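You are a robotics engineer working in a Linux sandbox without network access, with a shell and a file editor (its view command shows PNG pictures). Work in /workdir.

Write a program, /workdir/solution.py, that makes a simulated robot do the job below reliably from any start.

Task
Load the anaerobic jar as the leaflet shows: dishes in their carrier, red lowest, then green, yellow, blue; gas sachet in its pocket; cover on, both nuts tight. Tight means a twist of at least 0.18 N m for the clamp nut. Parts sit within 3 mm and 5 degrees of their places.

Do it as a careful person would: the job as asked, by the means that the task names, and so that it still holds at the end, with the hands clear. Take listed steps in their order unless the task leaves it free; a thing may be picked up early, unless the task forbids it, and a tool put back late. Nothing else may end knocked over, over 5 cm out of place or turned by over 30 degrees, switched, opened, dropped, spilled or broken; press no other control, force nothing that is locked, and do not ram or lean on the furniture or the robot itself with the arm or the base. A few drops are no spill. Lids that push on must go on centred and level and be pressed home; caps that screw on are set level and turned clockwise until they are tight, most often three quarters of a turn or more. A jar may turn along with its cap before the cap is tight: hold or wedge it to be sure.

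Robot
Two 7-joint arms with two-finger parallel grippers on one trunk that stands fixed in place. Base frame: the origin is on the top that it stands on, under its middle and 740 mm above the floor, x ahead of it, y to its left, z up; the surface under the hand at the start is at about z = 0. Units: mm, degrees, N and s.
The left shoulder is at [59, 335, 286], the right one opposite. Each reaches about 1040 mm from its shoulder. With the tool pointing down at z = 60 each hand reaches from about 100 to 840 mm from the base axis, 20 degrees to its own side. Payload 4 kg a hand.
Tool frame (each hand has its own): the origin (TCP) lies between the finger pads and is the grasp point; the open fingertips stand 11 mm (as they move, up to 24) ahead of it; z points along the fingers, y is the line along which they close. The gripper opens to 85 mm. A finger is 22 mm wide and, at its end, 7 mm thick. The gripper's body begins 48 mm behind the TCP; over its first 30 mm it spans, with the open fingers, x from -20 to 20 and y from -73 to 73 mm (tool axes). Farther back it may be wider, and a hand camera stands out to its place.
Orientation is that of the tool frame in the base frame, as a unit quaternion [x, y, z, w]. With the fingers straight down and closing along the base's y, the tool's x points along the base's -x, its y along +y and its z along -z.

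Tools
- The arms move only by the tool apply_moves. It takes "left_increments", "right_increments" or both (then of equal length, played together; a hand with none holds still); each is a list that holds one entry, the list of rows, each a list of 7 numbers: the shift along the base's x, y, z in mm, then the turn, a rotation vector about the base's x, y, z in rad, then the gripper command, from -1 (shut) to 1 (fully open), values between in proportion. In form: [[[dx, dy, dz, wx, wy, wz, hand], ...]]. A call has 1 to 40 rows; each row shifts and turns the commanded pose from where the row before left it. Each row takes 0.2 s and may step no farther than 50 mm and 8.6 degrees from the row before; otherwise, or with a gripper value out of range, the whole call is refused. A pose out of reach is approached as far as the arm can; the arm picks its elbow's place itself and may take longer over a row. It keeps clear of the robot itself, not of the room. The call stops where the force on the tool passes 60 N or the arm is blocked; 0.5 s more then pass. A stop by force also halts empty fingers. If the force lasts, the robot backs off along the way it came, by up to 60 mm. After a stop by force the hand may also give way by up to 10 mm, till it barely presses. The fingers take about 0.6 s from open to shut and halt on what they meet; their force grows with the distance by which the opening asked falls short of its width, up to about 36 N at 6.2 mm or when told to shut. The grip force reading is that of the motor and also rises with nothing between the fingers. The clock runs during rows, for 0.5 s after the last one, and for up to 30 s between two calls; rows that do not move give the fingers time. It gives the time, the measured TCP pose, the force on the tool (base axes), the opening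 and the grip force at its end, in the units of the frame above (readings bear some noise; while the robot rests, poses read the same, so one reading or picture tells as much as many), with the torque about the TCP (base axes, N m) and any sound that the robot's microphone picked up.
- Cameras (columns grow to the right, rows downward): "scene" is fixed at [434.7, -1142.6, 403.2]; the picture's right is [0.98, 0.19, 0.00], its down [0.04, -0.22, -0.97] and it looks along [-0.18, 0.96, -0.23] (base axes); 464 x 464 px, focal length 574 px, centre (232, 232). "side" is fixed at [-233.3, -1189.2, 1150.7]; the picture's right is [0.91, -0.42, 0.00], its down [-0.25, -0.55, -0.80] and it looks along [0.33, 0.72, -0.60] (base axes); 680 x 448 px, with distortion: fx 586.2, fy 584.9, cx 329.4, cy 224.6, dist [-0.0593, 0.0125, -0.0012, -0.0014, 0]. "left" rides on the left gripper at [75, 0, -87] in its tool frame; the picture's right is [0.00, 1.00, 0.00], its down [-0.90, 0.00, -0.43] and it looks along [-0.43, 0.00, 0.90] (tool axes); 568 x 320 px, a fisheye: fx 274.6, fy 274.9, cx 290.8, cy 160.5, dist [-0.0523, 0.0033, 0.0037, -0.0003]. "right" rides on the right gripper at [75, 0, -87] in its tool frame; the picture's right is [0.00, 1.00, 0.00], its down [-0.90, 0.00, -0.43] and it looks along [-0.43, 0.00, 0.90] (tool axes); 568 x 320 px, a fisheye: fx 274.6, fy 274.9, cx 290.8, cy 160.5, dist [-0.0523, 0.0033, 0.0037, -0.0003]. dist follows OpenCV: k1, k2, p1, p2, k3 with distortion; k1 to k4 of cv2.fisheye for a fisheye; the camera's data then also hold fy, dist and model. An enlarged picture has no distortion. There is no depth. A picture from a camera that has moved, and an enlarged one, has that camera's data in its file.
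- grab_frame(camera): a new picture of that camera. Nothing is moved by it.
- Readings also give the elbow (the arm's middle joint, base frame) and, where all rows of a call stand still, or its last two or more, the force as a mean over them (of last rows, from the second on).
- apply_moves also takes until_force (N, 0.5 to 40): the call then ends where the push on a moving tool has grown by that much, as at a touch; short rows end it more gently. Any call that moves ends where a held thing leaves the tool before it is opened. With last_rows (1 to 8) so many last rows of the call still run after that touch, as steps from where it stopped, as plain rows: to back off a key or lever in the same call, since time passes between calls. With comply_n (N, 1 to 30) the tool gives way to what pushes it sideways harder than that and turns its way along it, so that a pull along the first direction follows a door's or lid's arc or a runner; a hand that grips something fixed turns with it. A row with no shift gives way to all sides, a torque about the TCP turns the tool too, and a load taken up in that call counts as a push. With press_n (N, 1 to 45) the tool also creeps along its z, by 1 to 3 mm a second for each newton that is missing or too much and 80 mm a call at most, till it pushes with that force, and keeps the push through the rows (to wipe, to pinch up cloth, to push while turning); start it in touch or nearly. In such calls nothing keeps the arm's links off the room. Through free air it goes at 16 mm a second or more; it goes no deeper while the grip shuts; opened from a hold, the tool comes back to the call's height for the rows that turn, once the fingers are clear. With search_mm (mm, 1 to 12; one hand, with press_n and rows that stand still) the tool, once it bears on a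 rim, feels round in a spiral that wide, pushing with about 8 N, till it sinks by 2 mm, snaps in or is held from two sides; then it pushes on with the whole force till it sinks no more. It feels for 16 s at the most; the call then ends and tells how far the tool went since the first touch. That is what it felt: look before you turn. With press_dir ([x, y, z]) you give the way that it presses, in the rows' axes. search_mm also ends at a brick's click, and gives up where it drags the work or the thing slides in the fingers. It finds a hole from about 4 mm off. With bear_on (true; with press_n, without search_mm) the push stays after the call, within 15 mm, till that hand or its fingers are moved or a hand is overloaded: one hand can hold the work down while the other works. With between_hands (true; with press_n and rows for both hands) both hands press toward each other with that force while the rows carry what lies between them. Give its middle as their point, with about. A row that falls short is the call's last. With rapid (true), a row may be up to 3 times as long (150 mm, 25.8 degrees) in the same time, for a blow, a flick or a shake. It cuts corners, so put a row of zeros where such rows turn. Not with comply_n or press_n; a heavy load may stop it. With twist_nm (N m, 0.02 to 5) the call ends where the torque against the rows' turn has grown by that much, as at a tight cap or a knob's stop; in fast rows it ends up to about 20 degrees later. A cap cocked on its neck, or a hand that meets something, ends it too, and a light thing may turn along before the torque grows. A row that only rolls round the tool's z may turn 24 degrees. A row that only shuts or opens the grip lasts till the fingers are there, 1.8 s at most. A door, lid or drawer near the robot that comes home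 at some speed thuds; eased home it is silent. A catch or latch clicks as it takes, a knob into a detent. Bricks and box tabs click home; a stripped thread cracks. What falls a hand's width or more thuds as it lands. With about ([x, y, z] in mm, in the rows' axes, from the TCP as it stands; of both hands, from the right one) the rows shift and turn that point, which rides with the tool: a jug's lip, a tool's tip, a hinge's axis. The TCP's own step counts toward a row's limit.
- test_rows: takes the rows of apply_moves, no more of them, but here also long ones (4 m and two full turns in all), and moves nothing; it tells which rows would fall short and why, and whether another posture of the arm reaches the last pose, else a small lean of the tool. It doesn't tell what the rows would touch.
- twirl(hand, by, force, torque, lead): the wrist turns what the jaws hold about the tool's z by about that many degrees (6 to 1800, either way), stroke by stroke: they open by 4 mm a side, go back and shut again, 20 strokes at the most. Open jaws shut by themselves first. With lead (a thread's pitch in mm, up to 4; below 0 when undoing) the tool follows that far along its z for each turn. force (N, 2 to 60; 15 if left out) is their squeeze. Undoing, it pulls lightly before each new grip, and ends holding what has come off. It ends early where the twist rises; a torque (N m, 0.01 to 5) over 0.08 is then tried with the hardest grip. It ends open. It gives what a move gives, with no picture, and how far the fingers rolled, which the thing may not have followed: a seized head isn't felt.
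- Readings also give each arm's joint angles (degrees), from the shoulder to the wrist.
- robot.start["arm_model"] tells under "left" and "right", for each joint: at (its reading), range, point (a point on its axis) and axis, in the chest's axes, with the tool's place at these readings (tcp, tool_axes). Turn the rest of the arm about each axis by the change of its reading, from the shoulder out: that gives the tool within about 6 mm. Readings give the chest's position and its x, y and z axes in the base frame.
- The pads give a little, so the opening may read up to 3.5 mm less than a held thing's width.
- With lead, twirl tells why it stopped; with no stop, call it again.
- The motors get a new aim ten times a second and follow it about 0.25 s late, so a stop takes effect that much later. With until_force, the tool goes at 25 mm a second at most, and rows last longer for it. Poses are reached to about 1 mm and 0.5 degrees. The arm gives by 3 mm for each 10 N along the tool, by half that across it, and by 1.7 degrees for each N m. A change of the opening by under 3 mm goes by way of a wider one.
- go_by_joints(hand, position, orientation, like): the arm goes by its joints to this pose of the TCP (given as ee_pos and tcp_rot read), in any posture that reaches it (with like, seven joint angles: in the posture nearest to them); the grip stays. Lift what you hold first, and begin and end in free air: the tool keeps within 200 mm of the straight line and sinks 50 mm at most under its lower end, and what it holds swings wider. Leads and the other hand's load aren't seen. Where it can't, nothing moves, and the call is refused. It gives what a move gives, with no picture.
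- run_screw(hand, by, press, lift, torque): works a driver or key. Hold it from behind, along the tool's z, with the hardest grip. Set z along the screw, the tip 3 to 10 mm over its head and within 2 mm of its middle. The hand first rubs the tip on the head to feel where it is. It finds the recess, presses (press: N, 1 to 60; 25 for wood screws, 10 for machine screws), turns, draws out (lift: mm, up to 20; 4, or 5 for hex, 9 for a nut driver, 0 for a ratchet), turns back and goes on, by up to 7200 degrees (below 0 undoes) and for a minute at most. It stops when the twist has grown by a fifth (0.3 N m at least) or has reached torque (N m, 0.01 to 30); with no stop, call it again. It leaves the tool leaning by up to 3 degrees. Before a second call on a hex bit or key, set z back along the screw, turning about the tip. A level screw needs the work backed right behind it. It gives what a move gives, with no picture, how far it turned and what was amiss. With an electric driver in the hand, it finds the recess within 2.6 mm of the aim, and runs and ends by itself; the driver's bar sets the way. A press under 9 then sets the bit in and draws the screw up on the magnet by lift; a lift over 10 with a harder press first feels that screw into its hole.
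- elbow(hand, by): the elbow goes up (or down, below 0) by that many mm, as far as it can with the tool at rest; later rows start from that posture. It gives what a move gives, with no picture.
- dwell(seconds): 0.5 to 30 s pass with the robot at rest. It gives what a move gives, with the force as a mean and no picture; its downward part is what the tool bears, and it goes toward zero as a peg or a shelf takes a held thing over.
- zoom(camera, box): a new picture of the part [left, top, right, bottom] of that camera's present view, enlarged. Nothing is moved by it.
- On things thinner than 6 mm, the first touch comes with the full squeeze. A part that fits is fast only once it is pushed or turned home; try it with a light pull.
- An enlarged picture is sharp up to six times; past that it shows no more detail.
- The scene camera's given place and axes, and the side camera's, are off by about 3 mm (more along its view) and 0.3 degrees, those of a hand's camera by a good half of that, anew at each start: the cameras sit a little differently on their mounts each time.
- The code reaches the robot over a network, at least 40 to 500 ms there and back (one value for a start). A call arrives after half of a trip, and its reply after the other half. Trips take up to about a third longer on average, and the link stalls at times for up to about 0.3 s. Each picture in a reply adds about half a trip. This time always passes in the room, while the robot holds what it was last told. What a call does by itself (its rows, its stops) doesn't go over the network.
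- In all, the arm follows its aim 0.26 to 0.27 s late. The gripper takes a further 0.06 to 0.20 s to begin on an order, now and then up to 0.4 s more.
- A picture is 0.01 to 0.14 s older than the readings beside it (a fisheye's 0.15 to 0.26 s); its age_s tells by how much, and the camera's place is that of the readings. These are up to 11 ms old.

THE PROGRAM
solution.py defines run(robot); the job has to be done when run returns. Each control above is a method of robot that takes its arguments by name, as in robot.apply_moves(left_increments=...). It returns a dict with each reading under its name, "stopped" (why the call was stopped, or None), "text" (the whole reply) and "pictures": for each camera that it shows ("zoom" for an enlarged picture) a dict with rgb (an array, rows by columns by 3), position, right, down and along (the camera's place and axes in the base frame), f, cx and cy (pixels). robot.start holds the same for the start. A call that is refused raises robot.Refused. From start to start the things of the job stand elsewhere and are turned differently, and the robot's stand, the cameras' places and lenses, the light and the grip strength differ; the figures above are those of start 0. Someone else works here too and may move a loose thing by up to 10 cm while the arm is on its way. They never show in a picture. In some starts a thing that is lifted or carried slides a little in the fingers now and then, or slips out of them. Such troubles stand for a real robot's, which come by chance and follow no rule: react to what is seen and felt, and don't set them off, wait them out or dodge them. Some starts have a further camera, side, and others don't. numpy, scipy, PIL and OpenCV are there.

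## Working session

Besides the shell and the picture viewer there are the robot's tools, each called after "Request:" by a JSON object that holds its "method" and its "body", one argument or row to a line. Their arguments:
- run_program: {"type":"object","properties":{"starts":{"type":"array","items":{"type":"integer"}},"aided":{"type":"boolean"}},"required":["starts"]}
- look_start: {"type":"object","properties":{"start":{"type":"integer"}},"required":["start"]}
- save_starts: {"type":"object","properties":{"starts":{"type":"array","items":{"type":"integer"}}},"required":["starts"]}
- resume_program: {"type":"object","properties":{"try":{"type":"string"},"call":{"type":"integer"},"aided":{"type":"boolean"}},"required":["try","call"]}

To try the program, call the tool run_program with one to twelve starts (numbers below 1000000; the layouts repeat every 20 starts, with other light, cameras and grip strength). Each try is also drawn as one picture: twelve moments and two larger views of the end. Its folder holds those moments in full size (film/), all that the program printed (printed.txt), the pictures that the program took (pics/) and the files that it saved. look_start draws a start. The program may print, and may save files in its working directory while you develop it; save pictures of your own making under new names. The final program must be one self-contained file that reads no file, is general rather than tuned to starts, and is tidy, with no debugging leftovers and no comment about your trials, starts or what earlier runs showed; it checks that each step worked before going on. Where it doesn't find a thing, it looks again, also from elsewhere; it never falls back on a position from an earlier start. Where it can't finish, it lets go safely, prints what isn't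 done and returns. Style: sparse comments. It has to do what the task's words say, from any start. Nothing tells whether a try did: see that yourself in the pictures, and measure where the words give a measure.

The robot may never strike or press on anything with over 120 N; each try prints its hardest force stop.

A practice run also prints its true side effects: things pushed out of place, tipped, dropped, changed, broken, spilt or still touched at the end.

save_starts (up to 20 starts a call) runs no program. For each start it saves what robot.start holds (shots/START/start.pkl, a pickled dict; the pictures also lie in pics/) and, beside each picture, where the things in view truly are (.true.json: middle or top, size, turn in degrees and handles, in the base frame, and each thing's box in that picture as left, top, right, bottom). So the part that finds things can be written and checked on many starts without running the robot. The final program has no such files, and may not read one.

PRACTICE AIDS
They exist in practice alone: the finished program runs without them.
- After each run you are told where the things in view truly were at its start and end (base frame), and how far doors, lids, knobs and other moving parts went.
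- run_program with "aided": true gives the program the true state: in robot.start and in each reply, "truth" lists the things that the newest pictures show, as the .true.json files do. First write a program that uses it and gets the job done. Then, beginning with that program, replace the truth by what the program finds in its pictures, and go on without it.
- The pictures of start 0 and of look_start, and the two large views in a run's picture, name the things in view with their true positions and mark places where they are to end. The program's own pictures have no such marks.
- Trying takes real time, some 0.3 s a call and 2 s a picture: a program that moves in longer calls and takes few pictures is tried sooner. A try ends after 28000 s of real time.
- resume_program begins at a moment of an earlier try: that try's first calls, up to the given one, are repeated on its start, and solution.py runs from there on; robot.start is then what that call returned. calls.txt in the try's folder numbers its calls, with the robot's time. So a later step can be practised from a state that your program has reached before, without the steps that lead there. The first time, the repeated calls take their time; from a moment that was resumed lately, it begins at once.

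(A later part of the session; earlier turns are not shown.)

```bash
cd /workdir/dev; cat parts/60_hands.py
```

```text
# ---------------------------------------------------------------- moving and looking

class Hands:
    """Takes the arms about the bench and finds the parts with their cameras."""

    def __init__(self, robot):
        self.link = Link(robot)
        self.arms = [Arm(self.link, side) for side in ("left", "right")]
        self.scene = Scene(self.arms)
        self.barred = []
        self.surveys, self.charted = 0, False

    def hang(self, arm, pose):
        """How far the hand or its load comes below the TCP."""
        load = self.scene.held_by(arm)
        points = [[0, 0, tip_ahead(0)], *(carry(load.offset, load.kind.solid) if load else [])]
        return -np.min(np.array(points) @ pose[2, :3])

    def above(self, arm, pose, level=CRUISE):
        return at_height(pose, max(pose[2, 3], level + self.hang(arm, pose)))

    def level_at(self, arm, pose):
        """The pose, but leaning as the hand now does if it has a load to keep level."""
        if not self.scene.held_by(arm):
            return pose
        return place(*pose[:3, 3], yaw_of(pose) - yaw_of(arm.pose)) @ place(*-arm.pose[:3, 3]) @ arm.pose

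    def route(self, arm, goal):
        obstacles, load = self.scene.obstacles(), self.scene.held_by(arm)
        detours = [[], [arm.drawn_in(arm.pose), arm.drawn_in(goal)],
                   [self.level_at(arm, tool(370, 220 * arm.outward, 0, 180))]]
        cruise = max([CRUISE, *(part.pose[2, 3] + part.kind.height + 12 for part in self.scene.placed())])
        for level, stops in itertools.product(cruise + np.array([0, 70, 140]), detours):
            marks = [self.above(arm, pose, level) for pose in (arm.pose, *stops, goal)]
            way = [pose for start, end in zip(marks, marks[1:]) for pose in arm.sweep(start, end)]
            room = [clearance(pose, arm.opening, obstacles, load) for pose in way]
            free = min(room) > min(0, room[0] - 1, room[-1] - 1) and (stops is detours[-1] or all(map(arm.leeway, way)))
            if free and arm.can_follow([*way, goal]):
                return [*way, goal]
        self.barred.append((arm, goal))
        raise Trouble(f"the {arm.side} hand has no way there")

    def write_off(self, part):
        """Takes the part for fallen; it is looked for again."""
        part.offset, part.holder = place(*part.pose[:2, 3], 0, yaw_of(part.pose)), None
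        part.lost = part.handled = True
        for thing in (part, *self.scene.riders(part)):
            thing.seated = False

    def check_load(self, arm):
        load = self.scene.held_by(arm)
        if load and arm.opening < load.grip.width - 6:
            self.write_off(load)
            raise Trouble(f"the {load.name} slipped out of the fingers")

    def go(self, arm, poses, **options):
        stopped = arm.follow(poses, **options)
        self.check_load(arm)
        if stopped:
            raise Trouble(f"the {arm.side} arm was stopped: {stopped}")

    def glide(self, arm, goal):
        way = self.route(arm, goal)
        legs = np.array_split(way, len(way) // (6 if any(map(is_steep, way)) else 13) + 1)
        for leg in legs:
            arm.raise_elbow(70)
            self.go(arm, list(leg), pause=2 * (leg is legs[-1]))

    def rest(self, arm):
        if np.linalg.norm(arm.pose[:3, 3] - arm.rest[:3, 3]) > 20:
            self.glide(arm, self.level_at(arm, arm.rest))

    def travel(self, arm, goal):
        for other in self.arms:
            if other is not arm:
                self.rest(other)
        self.glide(arm, goal)
        note(arm.side, "at", arm.pose, "elbow off", np.round(arm.reading("elbow") - arm.posture(goal)[0]), "y", arm.reading("elbow")[1], "roll", round(arm.roll(goal)))  #dev
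        if np.linalg.norm(arm.pose[:3, 3] - goal[:3, 3]) > 8 or np.linalg.norm(turn_between(arm.pose, goal)) > 4:
            self.barred.append((arm, goal))
            raise Trouble(f"the {arm.side} arm fell short")

    def viewpoint(self, arm, part, attitude, angle):
        """The pose with this attitude from which the camera has the part at that angle from the tool's axis."""
        middle = carry(part.pose, [0, 0, part.kind.height / 2])
        load, level = self.scene.held_by(arm), max(CRUISE, part.pose[2, 3] + part.kind.height + 15)
        if part is self.scene.jar and self.scene.cover.holder is part:
            middle, level = middle + [0, 0, 55], 275
        elif part.kind is STUD:
            level = 172
        elif part.kind.radius > 60 and not load:
            level += 45
        pose = self.above(arm, at_height(attitude, 0), level)
        eye, ray = carry(pose, CAMERA_AT), pose[:3, :3] @ [-np.sin(np.radians(angle)), 0, np.cos(np.radians(angle))]
        return place(*(middle - eye - ray * (middle[2] - eye[2]) / ray[2])) @ pose

    def viewpoints(self, part, arms, liked=None):
        """Arms and poses for a look at the part, the handiest first."""
        found = []
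        for arm in arms:
            load, start = self.scene.held_by(arm), arm.pose if liked is None else liked
            attitude = start if load else tool(0, 0, 0, yaw_of(start))
            angles = (20, 8, 32) if not load else {COVER: (0,), NUT: (4, 12)}.get(load.kind, (6, 12))
            obstacles = self.scene.obstacles(arm)
            for yaw, angle in itertools.product(range(-180, 180, 30), angles):
                pose = self.viewpoint(arm, part, place(yaw=yaw) @ attitude, angle)
                score = rate(arm, pose, arm.opening, obstacles, load)
                if score > 0 and not is_barred(arm, pose, self.barred):
                    effort = abs(yaw) / 700 + abs(angle - angles[0]) / 150 + apart(pose, arm.pose) / 3000
                    found.append((score - effort - 0.1 * (apart(arm.pose, arm.rest) < 20), arm, pose))
        return [(arm, pose) for _, arm, pose in sorted(found, key=lambda entry: -entry[0])]

    def picture(self, arm, box=None, subject=None):
        if box is None:
            picture = self.link.call("grab_frame", camera=arm.side)["pictures"][arm.side]
        else:
            picture = self.link.call("zoom", camera=arm.side, box=box)["pictures"]["zoom"]
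        view = View(picture, arm.mount, arm.pose, arm.opening)
        view.index = self.link.shots  #dev
        load = self.scene.held_by(arm)
        if load and load is not subject:
            view.hide(carry(load.pose, load.kind.solid))
        return view

    def close_up(self, arm, part, margin):
        solids = [drum(kind.radius, kind.height) for kind in part.guises] if len(part.guises) > 1 else [part.kind.solid]
        points = carry(part.pose, np.vstack(solids))
        pixels = arm.first_view.project(carry(arm.first_view.tool @ inverse(arm.pose), points))
        size = np.array(arm.first_view.rgb.shape[1::-1])
        spare = margin * arm.first_view.focal[0] / np.linalg.norm(points.mean(0) - carry(arm.pose, CAMERA_AT))
        half = np.minimum(max(48, np.ptp(pixels, axis=0).max() / 2 + spare), size / 2)
        centre = np.clip((pixels.min(0) + pixels.max(0)) / 2, half, size - half)
        return self.picture(arm, [int(v) for v in (*(centre - half), *(centre + half))], part)

    def match(self, view, part, spread, turned, free=FLAT):
        """Looks for the part in the view near where it should be, and notes its place and how it lies."""
        fits = [(part.pose, 0.0, part.kind)]
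        for kind in part.guises:
            edges, most = self.scene.shape(part) if kind is part.kind else kind.edges, min(turned, kind.period / 2)
            yaws = np.arange(-most, most + 0.1, 5 if kind.radius < 60 else 3)
            for start in (part.pose, *search(view, edges, part.pose, spread, yaws, min(2.0, kind.radius / 6))):
                with contextlib.suppress(Trouble):
                    fits.append((*fit([view], edges, start, free, FINE if kind is STUD else COARSE), kind))
        pose, share, kind = max(fits, key=lambda entry: entry[1] * (abs(entry[0][2, 3] - part.pose[2, 3]) < 9))
        note("match", part.name, "pic", view.index, pose, "share", share, [round(f[1], 2) for f in fits[1:]], part.kinds.index(kind), "was", part.pose)  #dev
        keep(view, part, pose, share)  #dev
        if share < (0.7 if part in self.scene.dishes else 0.55):
            return False
        if kind is FLAT_SACHET and part.lost:
            pose = min(pose, pose @ place(yaw=180), key=lambda way: view.sample(view.project(carry(way, SACHET_TITLE))).mean())
        part.kind = kind
        self.scene.note_place(part, pose)
        x, y, _ = np.abs(carry(inverse(pose), view.camera[:3, 3]))
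        edge_on = kind is SACHET and y < 0.6 * (x - 15)
        return not edge_on

    def look_for(self, part, arms=None, liked=None, spread=14, turned=180, free=FLAT, sides=3):
        """Goes to look at the part, from other sides too if need be; returns the view that showed it, if any."""
        tried = []
        for arm, pose in self.viewpoints(part, arms or self.arms, liked):
            if len(tried) < sides and all(abs(wrap(yaw_of(pose) - yaw)) > 50 for yaw in tried):
                tried.append(yaw_of(pose))
                self.travel(arm, pose)
                view = self.close_up(arm, part, spread)
                if self.match(view, part, spread, turned, free):
                    return view
        return None

    def find(self, part, *args, **options):
        view = self.look_for(part, *args, **options)
        if not view:
            part.root().lost = True
            raise Trouble(f"the {part.name} is not where it was expected")
        return view

    def calibrate(self, arm):
        """Finds how the camera sits on the hand from views of the jar at different wrist angles."""
        jar, views = self.scene.jar, []
        options = [pose for _, pose in self.viewpoints(jar, [arm])]
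        chosen = options[:1]
        while options and len(chosen) < 3:
            chosen.append(max(options, key=lambda pose: min(100, *(abs(wrap(yaw_of(pose) - yaw_of(other))) for other in chosen))))
        chosen.sort(key=arm.roll, reverse=bool(arm.roll(arm.pose) > 0))
        for pose in chosen:
            self.travel(arm, pose)
            view, before = self.close_up(arm, jar, 12), jar.pose
            if self.match(view, jar, 14, 9, LEVEL):
                jar.offset[2, 3] = 0.0
                views = [*views, view] if apart(before, jar.pose) < 8 else [view]
        jar.lost = len(views) < 2
        if jar.lost:
            raise Trouble("the jar is not where it was expected")
        pose, share = fit(views, JAR.edges, jar.pose, ranges=(4, 3, 2, 1.5, 0.8, 0.6), mounts=True)
        note("calibrated", arm.side, arm.mount, pose, share)  #dev
        if share < 0.5:
            arm.mount[:] = 0.0
            raise Trouble(f"the views of the {arm.side} camera do not agree")
        jar.seen_at(pose)
        arm.calibrated = True

    def survey(self):
        """Wide pictures of the whole bench, from other places each time."""
        views, shifted = [], (0, 30, -25)[self.surveys % 3]
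        self.surveys += 1
        for arm in sorted(self.arms, key=lambda arm: -apart(arm.pose, arm.rest)):
            if not self.scene.held_by(arm):
                arm.ask_opening(FULL_OPENING)
            for x, y, yaw in ((290, 330, 90), (380, 350, 180), (400, 120, 180), (400, 190, -90)):
                self.travel(arm, self.level_at(arm, tool(x + shifted, y * arm.outward, 400, yaw * arm.outward)))
                views.append(self.picture(arm))
        return Chart(views)

    def guesses(self, chart, part):
        """Places on the bench where the part may stand, the likeliest first."""
        last = part.offset
        others = [other for other in self.scene.placed() if other.holder is None and other is not part and not other.lost]
        found = [(score * (1.0 if last is None or apart(last, pose) < 160 else 0.5), pose)
                 for signs in self.scene.signs(part) for score, pose in chart.candidates(*signs)
                 if all(apart(pose, other.pose) > 0.7 * other.kind.radius + 8 for other in others)]
        note("guesses", part.name, [(round(s, 2), p[:2, 3].tolist()) for s, p in sorted(found, key=lambda e: -e[0])[:5]])  #dev
        places = []
        for _, pose in sorted(found, key=lambda entry: -entry[0]):
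            if all(apart(pose, other) > 8 for other in places):
                places.append(pose)
        return places[:2 + len(part.guises)]

    def on_cover(self, chart, nut):
        """Places on the closed jar where a fallen nut may lie."""
        jar = self.scene.jar
        spots = [raised(pose, NUT_SEAT) for _, pose in chart.candidates(NUT.signs[:1], NUT_SEAT)]
        return [(jar, inverse(jar.pose) @ spot) for spot in spots if apart(spot, jar.pose) < 95
                and all(apart(spot, other.pose) > 15 for other in self.scene.nuts if other is not nut)][:2]

    def take_stock(self):
        """Looks for fallen parts in their seats, then for whatever is still missing all over the bench."""
        scene = self.scene
        for part in (part for part in scene.parts if part.lost and scene.perches(part)):
            self.confirm(part, scene.perches(part))
        if not self.charted or any(part.lost for part in scene.parts):
            self.search_bench()
        missing = [part.name for part in scene.parts if part.lost]
        if scene.stand.lost and scene.stand.offset is not None and all(arm.calibrated for arm in self.arms):
            scene.stand.lost = False
            self.write_off(scene.sachet)
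        if missing:
            raise Trouble(f"not found: {', '.join(missing)}")

    def search_bench(self):
        scene, chart, options = self.scene, self.survey(), {}
        for part in (part for part in scene.parts if part.holder is None):
            places = self.guesses(chart, part)
            if part is scene.stand and not scene.riders(part):
                part.offset = next((pose for pose in places if 15 < apart(pose, part.pose) < 130), part.offset)
            elif part.lost or not any(apart(pose, part.pose) < 12 for pose in places):
                options[part] = [(None, pose) for pose in (*places, part.offset) if pose is not None], part.offset
                part.offset, part.lost = next(iter(places), part.offset), False
        scene.surroundings = chart.surroundings(scene.placed())
        for part in options:
            part.lost = True
        while options:
            active = max(self.arms, key=lambda arm: apart(arm.pose, arm.rest))
            part = min(options, key=lambda part: 0 if part.offset is None else apart(part.offset, active.pose))
            places, part.offset = options.pop(part)
            self.confirm(part, self.on_cover(chart, part) + places if part in scene.nuts and scene.cover.seated else places)
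        scene.surroundings, self.charted = chart.surroundings(scene.placed()), True

    def confirm(self, part, places):
        """Looks for a lost part at each holder and offset until it is found."""
        scene, last = self.scene, part.offset
        arms = [arm for arm in self.arms if not scene.held_by(arm)]
        lead = part if part is scene.jar else [part, *scene.riders(part)][-1]
        for part.holder, part.offset in places:
            free = FLAT if all(arm.calibrated for arm in arms) and part.holder is None else LEVEL
            try:
                if not self.look_for(lead, arms, free=free):
                    continue
                if lead in scene.dishes and lead is not part and not self.look_for(part, arms, spread=4, turned=60):
                    continue
            except Trouble:
                continue
            for thing in (part, *scene.riders(scene.stand)):
                thing.offset[2, 3] = {None: 0.0, scene.stand: SACHET_FOOT}.get(thing.holder, thing.offset[2, 3])
            part.lost = any(other is not part and other.holder is part.holder and not other.lost
                            and np.linalg.norm((other.pose - part.pose)[:3, 3]) < 12 for other in scene.placed())
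            if not part.lost:
                return
        part.holder, part.offset = None, last
```

```bash
cd /workdir/dev; cat parts/70_job.py; cat devrun.py caps.py tip_test.py
```

```text
# ---------------------------------------------------------------- the job

PITCH, TIGHT, HOLD_DOWN = 1.0, 0.3, 15.0
MOST_TROUBLES, MOST_REPEATS = 20, 5


class Job(Hands):
    def __init__(self, robot):
        super().__init__(robot)
        self.loose_nuts = list(self.scene.nuts)
        self.current = None

    # Taking up and setting down

    def close_on(self, move, part):
        """Brings the open fingers round the part, checking its place on the way, and shuts them."""
        arm, grip, self.current = move.arm, move.grip, part
        self.scene.note_place(part, move.source)
        arm.ask_opening(grip.width + (18 if part.holder is None else 12))
        self.travel(arm, raised(move.source @ grip.pose, 45))
        if not self.match(self.close_up(arm, part, 12), part, 13, 5, FLAT if part.holder in (None, self.scene.stand) else LEVEL):
            self.find(part, [arm], spread=25, turned=30, sides=2)
            self.travel(arm, raised(part.pose @ grip.pose, 45))
            self.match(self.close_up(arm, part, 6), part, 6, 5)
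        if apart(part.pose, move.source) > 8:
            raise Trouble(f"the {part.name} has been moved")
        pose = part.pose @ grip.pose
        self.go(arm, [raised(pose, 25)], step=12)
        try:
            self.go(arm, [raised(pose, 5)], step=5, until_force=4)
            self.go(arm, [pose], step=2, until_force=4)
            note("grip at", arm.pose, "err", arm.pose[:3, 3] - pose[:3, 3], turn_between(arm.pose, pose))  #dev
            arm.set_opening(0)
            note("closed", arm.opening, arm.reading("ft_force"), arm.reading("grasp_force"), arm.pose)  #dev
            if not grip.width - 5 < arm.opening < grip.width + 3:
                arm.set_opening(grip.width + 12)
                raise Trouble(f"the fingers did not close on the {part.name}")
        except Trouble:
            part.root().lost = True
            if part.failures:
                self.barred.append((arm, pose))
            raise
        part.grip = grip

    def pick(self, move, part):
        self.close_on(move, part)
        part.pass_to(move.arm)
        part.offset[1, 3] = inverse(move.grip.pose)[1, 3]
        part.seated, part.handled = False, True
        self.go(move.arm, [raised(move.arm.pose, 12)], step=6)

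    def measure_hold(self, arm, part):
        """Notes how the part lies in the fingers; returns whether the picture showed it."""
        view = self.close_up(arm, part, 8)
        edges = functools.partial(moved_edges, self.scene.shape(part), part.offset)
        starts = [shift([x, 0, z, 0, lean, 0]) for x, z, lean in
                  ((0, 0, 0), (0, 5, 0), (4, 2, 0), (-4, 2, 0), (0, 2, 7), (0, 2, -7), (0, 10, 0), (0, 2, 15), (0, 2, -15))]
        best, share = arm.pose, 0.0
        for start in starts:
            pose, found = fit([view], edges, arm.pose @ start, FREE, (4.0, 3.0, 1.5, 0.8, 0.6),
                              stiffness=np.array([0.2, 0.2, 0.2, 3.0, 0.3, 0.3]))
            if found > share + 0.03:
                best, share = pose, found
            if share > 0.85:
                break
        keep(view, part, best @ part.offset, share)  #dev
        change = inverse(arm.pose) @ best  #dev
        note("in hand", part.name, "pic", view.index, "moved", change[:3, 3], turn_between(np.eye(4), change), "share", share)  #dev
        if share > 0.6:
            part.seen_at(best @ part.offset)
        return share > 0.6

    def lower(self, arm, part, goal, mouth, push):
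        """Lets the held part down until it bears; returns its height over the goal, or None if nothing bore it."""
        pose = goal @ inverse(part.offset)
        stages = [(mouth + 8, 5, 3), (mouth + 2.5, 2, 3), (max(mouth - 6, 3), 1.5, push), (4, 4, push), (-6, 1, 3)]
        for height, step, force in stages:
            if height < arm.pose[2, 3] - pose[2, 3] - 1:
                stopped = arm.follow([raised(pose, height)], step=step, until_force=force)
                self.check_load(arm)
                if height == mouth + 2.5 and not stopped and part.kind in (COVER, NUT):
                    arm.settle(raised(pose, height))
                note("  lower", height, "off", arm.pose[:3, 3] - pose[:3, 3], turn_between(arm.pose, pose), arm.reading("ft_force"), arm.opening)  #dev
                if stopped:
                    return arm.pose[2, 3] - pose[2, 3]
        return None

    def let_go(self, arm, part, holder):
        arm.set_opening(part.grip.width + 9)
        part.pass_to(holder)
        self.go(arm, [raised(arm.pose, 20)], step=8, until_force=6)

    def set_down(self, arm, part, spot):
        self.travel(arm, raised(spot @ inverse(part.offset), 40))
        self.measure_hold(arm, part)
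        left = self.lower(arm, part, spot, 0, 3)
        early = left is not None and left > 5
        if early and part.failures < 4:
            part.failures += 2
            self.barred.append((arm, spot @ part.grip.pose))
            raise Trouble(f"something is in the way of the {part.name}")
        self.let_go(arm, part, None)
        part.offset, part.lost = spot, early

    def put_aside(self, arm, part):
        """Sets the held part back on the bench."""
        move = Planner(self.scene, part, None, self.barred).by_way_of(lambda spot: 1.0, [Move(1.0, arm, part.grip)])
        if not move.arm:
            raise Cramped(f"there is no room for the {part.name}")
        self.set_down(arm, part, move.goal)

    def shift_part(self, move, part):
        self.pick(move, part)
        self.set_down(move.arm, part, move.goal)

    # Placing

    def clear_carrier(self, berth):
        """Moves the carrier to where the hands can load it and lift it, if they cannot where it stands."""
        carrier = self.scene.carrier
        planner = Planner(self.scene, carrier, self.scene.jar, self.barred)

        def loadable(spot):
            return max(planner.rated(arm, spot @ berth.seats[0] @ grip.pose, grip.width + 6, planner.loose)
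                       for arm in self.arms for grip in berth.grips)

        if loadable(carrier.pose) < 0.45:
            ends = planner.ends(self.scene.goals(carrier), self.scene.berths[carrier].grips)
            move = planner.by_way_of(lambda spot: min(loadable(spot), max(0.3, planner.direct(spot, ends).score)))
            note("carrier first", loadable(carrier.pose), move.score, move.goal)  #dev
            if move.arm and loadable(move.goal) > loadable(carrier.pose) + 0.1:
                self.shift_part(move, carrier)

    def bring(self, part, receiver, goals, grips):
        """Picks the part up in one of the grips that suits a goal, after moving it on the bench if none does."""
        for least in (0.0 if part.kind is SACHET else 0.4, 0.2, -2.0):
            planner = Planner(self.scene, part, receiver, self.barred)
            ends = planner.ends(goals, grips)
            move = planner.direct(part.pose, ends)
            note("plan", part.name, move.score, move.arm and (move.arm.side, move.grip.pitch))  #dev
            if move.score < least:
                detour = planner.by_way_of(lambda spot: planner.direct(spot, ends).score)
                note("detour", detour.score, detour.arm and (detour.arm.side, detour.grip.pitch), detour.goal)  #dev
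                if detour.arm and detour.score > move.score:
                    self.shift_part(detour, part)
                    continue
            if move.arm:
                self.pick(move, part)
                return move
        raise Cramped(f"no grip takes the {part.name} to its place")

    def tip_up(self, part):
        """Turns a fallen part a quarter turn towards upright, and sets it down again."""
        fallen = part.kind
        spots = Planner(self.scene, part).free_spots()[:72]
        move = self.bring(part, None, [spot @ inverse(fallen.quarter) for spot in spots], fallen.tipping)
        part.kind, part.offset = fallen.righted, part.offset @ fallen.quarter
        part.grip = move.grip.moved(inverse(fallen.quarter))
        self.set_down(move.arm, part, move.goal @ fallen.quarter)
        self.find(part, turned=30)

    def unload(self, dish):
        """Lifts the top dish out of the carrier, past its handle, and sets it on the bench."""
        carrier, berth = self.scene.carrier, self.scene.berths[dish]
        if not self.match(self.find(carrier, spread=8, turned=15), dish, 5, 180):
            self.find(dish, spread=6)
        planner = Planner(self.scene, dish, carrier, self.barred)
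        takes = list(planner.takes(dish.pose, [grip.moved(place(yaw=-yaw_of(dish.offset))) for grip in berth.grips]))
        ends = planner.ends(self.scene.goals(dish), berth.grips)
        move = planner.by_way_of(lambda spot: max(0.3, planner.direct(spot, ends).score), takes)
        if not move.arm:
            raise Cramped(f"no grip takes the {dish.name} out of the carrier")
        self.pick(move, dish)
        out = at_height(dish.pose, 76) @ inverse(dish.offset)
        self.go(move.arm, [out, place(*carrier.pose[:3, 1] * -7) @ out], step=5)
        self.set_down(move.arm, dish, move.goal)

    def aim(self, arm, berth):
        """Measures the receiver; returns the seat, turned the way that suits the hand, and its pose."""
        part, receiver = berth.part, berth.receiver
        obstacles = self.scene.obstacles(arm, part, receiver)

        def ease(seat):
            pose = receiver.pose @ seat @ inverse(part.offset)
            return sum(max(0, rate(arm, pose, arm.opening + 6, obstacles - [0, 0, 0, slack])) for slack in (0, 1.5, 3))

        seat = max((twin for seat in self.scene.free_seats(part) for twin in part.twins(seat)), key=ease)
        note("aim", part.name, seat, np.array([ease(twin) for twin in part.twins(seat)][:2]))  #dev
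        self.find(receiver, [arm], receiver.pose @ seat @ inverse(part.offset), 12, 10)
        if ease(seat) <= 0:
            part.failures += 2
            raise Trouble(f"this grip does not take the {part.name} to its place")
        return seat, receiver.pose @ seat

    def hover(self, arm, part, pose):
        """Brings the held part to the pose and makes up for how it lies in the fingers."""
        self.travel(arm, pose @ inverse(part.offset))
        if not self.measure_hold(arm, part) and not part.failures:
            raise Trouble(f"the {part.name} has shifted in the fingers")
        self.go(arm, [pose @ inverse(part.offset)], step=5)

    def insert(self, arm, berth):
        part, receiver = berth.part, berth.receiver
        seat, goal = self.aim(arm, berth)
        if receiver is self.scene.carrier:
            aside = goal @ place(0, -7)
            self.hover(arm, part, at_height(aside, 114))
            self.go(arm, [at_height(aside, 76) @ inverse(part.offset)], step=5, until_force=3)
        else:
            self.hover(arm, part, at_height(goal, CRUISE))
        left = self.lower(arm, part, goal, berth.mouth, berth.push)
        note("left", part.name, left)  #dev
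        if left is None or left > 3.5:
            raise Trouble(f"the {part.name} did not come to its seat")
        self.let_go(arm, part, receiver)
        part.offset = seat
        self.go(arm, [self.above(arm, arm.pose)], pause=2)

    def inspect(self, arm, berth):
        """Checks by a picture that the part sits on a seat, with any dishes still right in it."""
        part, receiver, stack = berth.part, berth.receiver, self.scene.riders(berth.part)
        view, turned = self.close_up(arm, receiver, 6), 180 if part in self.scene.dishes else 10
        if not (self.match(view, receiver, 4, 3) and self.match(view, part, 4, turned)):
            view = self.find(receiver, spread=8, turned=6)
            if not (self.match(view, part, 6, turned) or self.look_for(part, spread=6)):
                self.write_off(part)
                raise Trouble(f"the {part.name} is not to be seen in its place")
        part.seated = berth.is_met() and all(self.scene.berths[dish].is_met() for dish in stack[-1:] if self.match(view, dish, 4, 30))
        if not part.seated:
            for dish in stack:
                dish.seated = False
            raise Trouble(f"the {part.name} does not sit right")

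    # Nuts

    def stroke(self, arm, axis):
        """The yaw at which a clockwise stroke round the axis begins, and the stroke's length."""
        middle = tool(*axis, NUT_SEAT + NUT_GRIP, -arm.roll(tool(*axis, NUT_SEAT + NUT_GRIP, 0)))
        obstacles = self.scene.obstacles(arm, self.scene.jar)
        rolls = np.arange(120, -121, -30)
        free = [rate(arm, middle @ place(yaw=-roll), NUT_OPENING, obstacles) > 0 for roll in rolls]
        runs = [[roll for roll, _ in run] for good, run in itertools.groupby(zip(rolls, free), lambda pair: pair[1]) if good]
        run = max(runs, key=len, default=[])
        if len(run) < 3:
            raise Cramped("the hand has no room to turn the nut")
        return yaw_of(middle) + run[0], float(run[0] - run[-1])

    def start_nut(self, arm, berth):
        """Sets the held nut on its stud and turns it until the thread holds it."""
        nut = berth.part
        stud = Part("stud", STUD)
        stud.holder, stud.offset = berth.receiver, self.aim(arm, berth)[0]
        self.find(stud, [arm], spread=2.5, turned=0, free=FLAT[:2], sides=2)
        goal = stud.pose
        yaw, length = self.stroke(arm, goal[:2, 3])
        goal = goal @ place(yaw=yaw - yaw_of(goal @ inverse(nut.offset)))
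        self.hover(arm, nut, raised(goal, 32))
        left = self.lower(arm, nut, goal, berth.mouth, berth.push)
        note("left", nut.name, left)  #dev
        if left is None or not 4 < left < berth.mouth - 0.4:
            raise Trouble(f"the {nut.name} did not find its stud")
        poses = [raised(goal, left - 1.5 * share) @ place(yaw=-length * share) @ inverse(nut.offset)
                 for share in np.linspace(0, 1, int(length / 8) + 1)[1:]]
        arm.follow(poses, twist_nm=0.12)
        note("first stroke", nut.pose, arm.reading("ft_force"), arm.reading("wrist_torque"))  #dev
        self.check_load(arm)
        self.let_go(arm, nut, berth.receiver)
        nut.seated, nut.failures = True, 0

    def look_at_nut(self, arm, nut):
        """Looks at a nut on its stud from just above; returns how far over its seat it is."""
        self.go(arm, [at_height(arm.pose, nut.pose[2, 3] + 65)], pause=2)
        if not self.match(self.close_up(arm, nut, 6), nut, 5, 15, LEVEL):
            if not self.look_for(nut, [arm], spread=6, free=LEVEL):
                self.find(self.scene.jar, spread=8, turned=6)
                self.write_off(nut)
                raise Trouble(f"the {nut.name} is not to be seen on its stud")
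        return nut.pose[2, 3] - NUT_SEAT

    def regrip(self, arm, nut, yaw):
        """Rolls the open hand back to this yaw and shuts it on the nut."""
        pose = tool(*nut.pose[:2, 3], max(nut.pose[2, 3], NUT_SEAT) + NUT_GRIP, yaw)
        arm.ask_opening(NUT_OPENING)
        arm.spin(arm.roll(arm.pose) - arm.roll(pose), 23.5)
        arm.raise_elbow(130)
        self.go(arm, [pose], step=5, until_force=5)
        arm.set_opening(0)
        self.check_grip(arm, nut)

    def check_grip(self, arm, nut):
        if not 22 < arm.opening < 29:
            arm.set_opening(NUT_OPENING)
            raise Trouble(f"the fingers are not on the {nut.name}")

    def screw(self, arm, nut, by, step, limit):
        """Turns the gripped nut on; returns how far it went and whether the twist stopped it."""
        before = arm.roll(arm.pose)
        stopped = arm.spin(by, step, PITCH * by / 360, twist_nm=limit)
        turned = before - arm.roll(arm.pose)
        nut.seen_at(place(*nut.pose[:2, 3], nut.pose[2, 3] - PITCH * turned / 360, yaw_of(arm.pose) - 15))
        note("screw", round(nut.pose[2, 3] - NUT_SEAT, 1), "turned", round(turned), arm.pose, arm.opening, arm.reading("ft_force"), arm.reading("wrist_torque"))  #dev
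        self.check_grip(arm, nut)
        return turned, bool(stopped)

    def run_down(self, arm, nut):
        """Spins a started nut down until it meets the cover."""
        first, length = self.stroke(arm, nut.pose[:2, 3])
        stalls = 0
        while stalls < 3 and nut.pose[2, 3] > NUT_SEAT - 0.8:
            close = nut.pose[2, 3] < NUT_SEAT + 1.8
            self.regrip(arm, nut, first)
            _, stopped = self.screw(arm, nut, length, 12 if close else 23.5, 0.1)
            stalls += 3 if close and (stopped or arm.twist > 0.13) else stopped
            arm.set_opening(NUT_OPENING)
        nut.offset[2, 3] = max(nut.offset[2, 3], NUT_SEAT)
        self.go(arm, [raised(arm.pose, 25)], step=8)

    def hold_down(self, arm, pose):
        """Presses the shut fingers on the cover, so that the jar cannot turn along with a nut."""
        arm.ask_opening(0)
        self.glide(arm, raised(pose, 12))
        arm.follow([raised(pose, -4)], step=3, until_force=3)
        arm.play(arm.still(6), press_n=HOLD_DOWN, press_dir=[0, 0, -1], bear_on=True)
        note("hold", arm.pose, arm.pose[:3, 3] - pose[:3, 3], arm.reading("ft_force"))  #dev
        if arm.reading("ft_force")[2] < HOLD_DOWN / 2 or abs(arm.pose[2, 3] - pose[2, 3]) > 6:
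            self.barred.append((arm, pose))
            raise Trouble("the hand does not bear on the cover")

    def tighten(self, arm, nut, first):
        """Turns the nut on by small steps until it bears the twist at rest."""
        total, most, limit = 0.0, 0.0, 600.0
        while total < limit and most < TIGHT:
            self.regrip(arm, nut, first)
            end = total + LAST_STROKE
            while total < min(end, limit) and most < TIGHT:
                by = 4.0 if most > 0.1 or total < 10 else 8.0
                self.screw(arm, nut, by, 3.5, 1.0)
                total, most = total + by, max(most, arm.twist)
                limit = min(limit, total + 120) if most > 0.15 else limit
            arm.set_opening(NUT_OPENING)
        if most < 0.8 * TIGHT:
            raise Trouble(f"the {nut.name} does not get tight")

    def finish_nut(self, nut):
        """Tightens the nut while the other hand holds the jar."""
        self.find(self.scene.jar, spread=20, turned=15)
        arm, grip, helper, press = pair_hands(self.scene, nut, self.barred)
        note("pair", arm.side, grip, press)  #dev
        arm.ask_opening(NUT_OPENING)
        self.travel(arm, at_height(grip, nut.pose[2, 3] + 65))
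        if self.look_at_nut(arm, nut) > 2.2 and nut.failures < 2:
            nut.failures += 1
            return self.run_down(arm, nut)
        self.hold_down(helper, press)
        if not arm.can_follow(last_stroke(grip)):
            self.barred.append((arm, grip))
            raise Trouble("the hands are in each other's way")
        self.tighten(arm, nut, yaw_of(last_stroke(grip)[0]))
        self.go(helper, [raised(helper.pose, 20)], step=8)
        self.rest(helper)
        height = self.look_at_nut(arm, nut)
        note("tight", nut.name, "height", height)  #dev
        if height > 2.5:
            raise Trouble(f"the {nut.name} binds above its seat")
        self.loose_nuts.remove(nut)

    # The whole

    def advance(self):
        """Does the next thing that is left; returns False when nothing is."""
        scene = self.scene
        berth = next((berth for berth in scene.berths.values() if not berth.part.seated), None)
        nut = next((nut for nut in self.loose_nuts if nut.seated), None)
        held = next((part for part in scene.parts if part.holder in self.arms), None)
        self.current = held or (berth.part if berth else nut)
        if not self.charted or any(part.lost for part in scene.parts):
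            self.take_stock()
        elif not all(arm.calibrated for arm in self.arms):
            self.calibrate(max((arm for arm in self.arms if not arm.calibrated), key=lambda arm: apart(arm.pose, arm.rest)))
        elif held and held is berth.part and held.grip in berth.grips:
            self.deliver(held.holder, berth)
        elif held:
            self.put_aside(held.holder, held)
        elif berth:
            self.fetch(berth)
        elif nut:
            self.finish_nut(nut)
        else:
            return False
        return True

    def fetch(self, berth):
        """Takes the part in hand, or first does what that waits for."""
        part, scene = berth.part, self.scene
        stack = scene.riders(scene.carrier) if berth.receiver is scene.carrier else []
        if berth.receiver is scene.carrier:
            self.clear_carrier(berth)
        if stack and not stack[-1].seated:
            self.unload(stack[-1])
        elif isinstance(part.kind, Fallen):
            self.tip_up(part)
        elif part.kind is NUT and part.holder is scene.jar and np.linalg.norm(berth.miss()[:2, 3]) < 3:
            part.seated = True
        else:
            self.bring(part, berth.receiver, scene.goals(part), berth.grips)

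    def deliver(self, arm, berth):
        if berth.part.kind is NUT:
            self.start_nut(arm, berth)
            self.look_at_nut(arm, berth.part)
            self.run_down(arm, berth.part)
        else:
            self.insert(arm, berth)
            self.inspect(arm, berth)

    def recover(self):
        """Lifts the hands clear, and sets down a part that has failed too often in its grip."""
        for arm in self.arms:
            part = self.scene.held_by(arm)
            if self.above(arm, arm.pose)[2, 3] > arm.pose[2, 3] + 1:
                self.go(arm, [self.above(arm, arm.pose)], step=5, until_force=15)
            if part and part.failures >= 3:
                self.put_aside(arm, part)
                part.failures = 1

    def begin(self):
        for arm in self.arms:
            arm.follow([at_height(arm.pose, arm.rest[2, 3])])
        for arm in self.arms:
            try:
                arm.unwind()
            except Trouble:
                self.rest(arm)
            note("unwound", arm.pose, arm.reading("joint angles"))  #dev

    def end(self):
        for arm in self.arms:
            for _ in range(3):
                try:
                    self.recover()
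                    if self.scene.held_by(arm):
                        self.put_aside(arm, self.scene.held_by(arm))
                    self.rest(arm)
                    break
                except Trouble as trouble:
                    print(f"While clearing away: {trouble}.")

    def work(self):
        troubles, steps = [], [self.begin]
        while len(troubles) < MOST_TROUBLES:
            try:
                if steps:
                    steps.pop()()
                if not self.advance():
                    break
            except Trouble as trouble:
                print(f"Trying again: {trouble}.")
                troubles, steps = [*troubles, str(trouble)], [self.recover]
                if self.current:
                    self.current.failures += 1
                if isinstance(trouble, Cramped):
                    self.barred.clear()
                if isinstance(trouble, Cramped) or troubles[-3:].count(str(trouble)) == 3:
                    self.charted = False
                if troubles[-MOST_REPEATS:].count(str(trouble)) == MOST_REPEATS:
                    break
        self.end()
        return ([f"the {berth.part.name} is not in its place" for berth in self.scene.berths.values() if not berth.part.seated]
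                + [f"the {nut.name} is not tight" for nut in self.loose_nuts])


def run(robot):
    undone = Job(robot).work()
    print(f"Not done: {'; '.join(undone)}." if undone else "The jar is loaded and closed.")
KEPT=[]
def keep(view,part,pose,share):
    import pickle
    KEPT.append(dict(index=view.index,name=part.name,mount=view.mount.copy(),tool=view.tool,prior=part.pose,pose=pose,share=share,clear=np.packbits(view.clear),held=isinstance(part.holder,Arm),holder=getattr(part.holder,'name',None)))
    pickle.dump(KEPT,open('kept.pkl','wb'))
    for t in note.link.reply.get('truth') or []:
        if part.name.split()[-1] in t['name'] and 'leaflet' not in t['name'] and np.linalg.norm(np.subtract(t['centre'],carry(pose,[0,0,part.kind.height/2])))<12:
            note('    truth',t['centre'],t['yaw'],t['tilt'],t['foot_top_z'])
_run=run
def run(robot):
    import sys,traceback
    out=sys.stdout; sys.stdout=open('log.txt','w',buffering=1); np.set_printoptions(suppress=True,linewidth=200)
    try: _run(robot)
    except Exception: traceback.print_exc(file=sys.stdout)
    sys.stdout=out
    for l in open('log.txt'):
        if not l.startswith('['): print(l.rstrip()[:160])
MOST_TROUBLES,MOST_REPEATS=9,4
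T3={'jar': [348.0, -30.0, -172.0], 'carrier': [137.7, -24.8, 130.0], 'red dish': [374.0, 326.0, -109.0], 'green dish': [264.0, 164.0, -3.0], 'yellow dish': [25.0, 175.0, 38.0], 'blue dish': [211.0, -234.0, -66.0], 'sachet stand': [167.0, -338.0, -95.0], 'cover': [378.0, -325.0, -56.0], 'first nut': [307.0, 102.0, -165.0], 'second nut': [154.0, 71.0, 120.0]}
def _run(robot):
    job=Job(robot); sc=job.scene
    for p in sc.parts:
        if p.name in T3: p.offset=place(*T3[p.name][:2],0,T3[p.name][2]); p.lost=False
    sc.surroundings=np.vstack([drum(r,330,at) for at,r in ROBOT_COLUMNS]+[carry(place(648,-134,0,-91),[(x,-99+150*t,15+265*t) for x in np.arange(-215,216,10) for t in np.linspace(0,1,30)])])
    job.begin()
    for a in job.arms: job.calibrate(a)
    def tumble(part,fallen):
        grips=[g.moved(inverse(fallen.quarter)) for g in fallen.tipping]
        spots=Planner(sc,part).free_spots()[:72]
        move=job.bring(part,None,[s@fallen.quarter for s in spots],grips)
        part.kind,part.offset=fallen,part.offset@inverse(fallen.quarter); part.grip=move.grip.moved(fallen.quarter)
        job.set_down(move.arm,part,move.goal@inverse(fallen.quarter))
        try: job.find(part,turned=30)
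        except Trouble as t: print(t)
    def right(part):
        job.write_off(part)
        for k in range(8):
            try:
                if any(p.lost for p in sc.parts): job.take_stock()
                elif part.holder in job.arms: job.put_aside(part.holder,part)
                elif isinstance(part.kind,Fallen): job.tip_up(part)
                else: print('UPRIGHT',part.name); return
            except Trouble as t: print('trouble',t); job.recover()
    n=sc.nuts[0]
    try:
        tumble(n,NUT_ON_SIDE); tumble(n,NUT_ON_HEAD)
    except Trouble as t: print('trouble',t); job.recover()
    if n.holder: job.put_aside(n.holder,n)
    right(n)
    s=sc.sachet; move=job.bring(s,sc.jar,sc.goals(s),SACHET.grips); arm=move.arm
    goals=[place(270,-170,12,y)@turn([22,0,0])@inverse(s.offset) for y in range(0,360,30)]
    job.travel(arm,max(goals,key=lambda g:rate(arm,g,50,sc.obstacles(arm))))
    arm.set_opening(60); job.write_off(s); job.recover()
    right(s)
    move=job.bring(s,sc.jar,sc.goals(s),SACHET.grips); job.deliver(move.arm,sc.berths[s])
```

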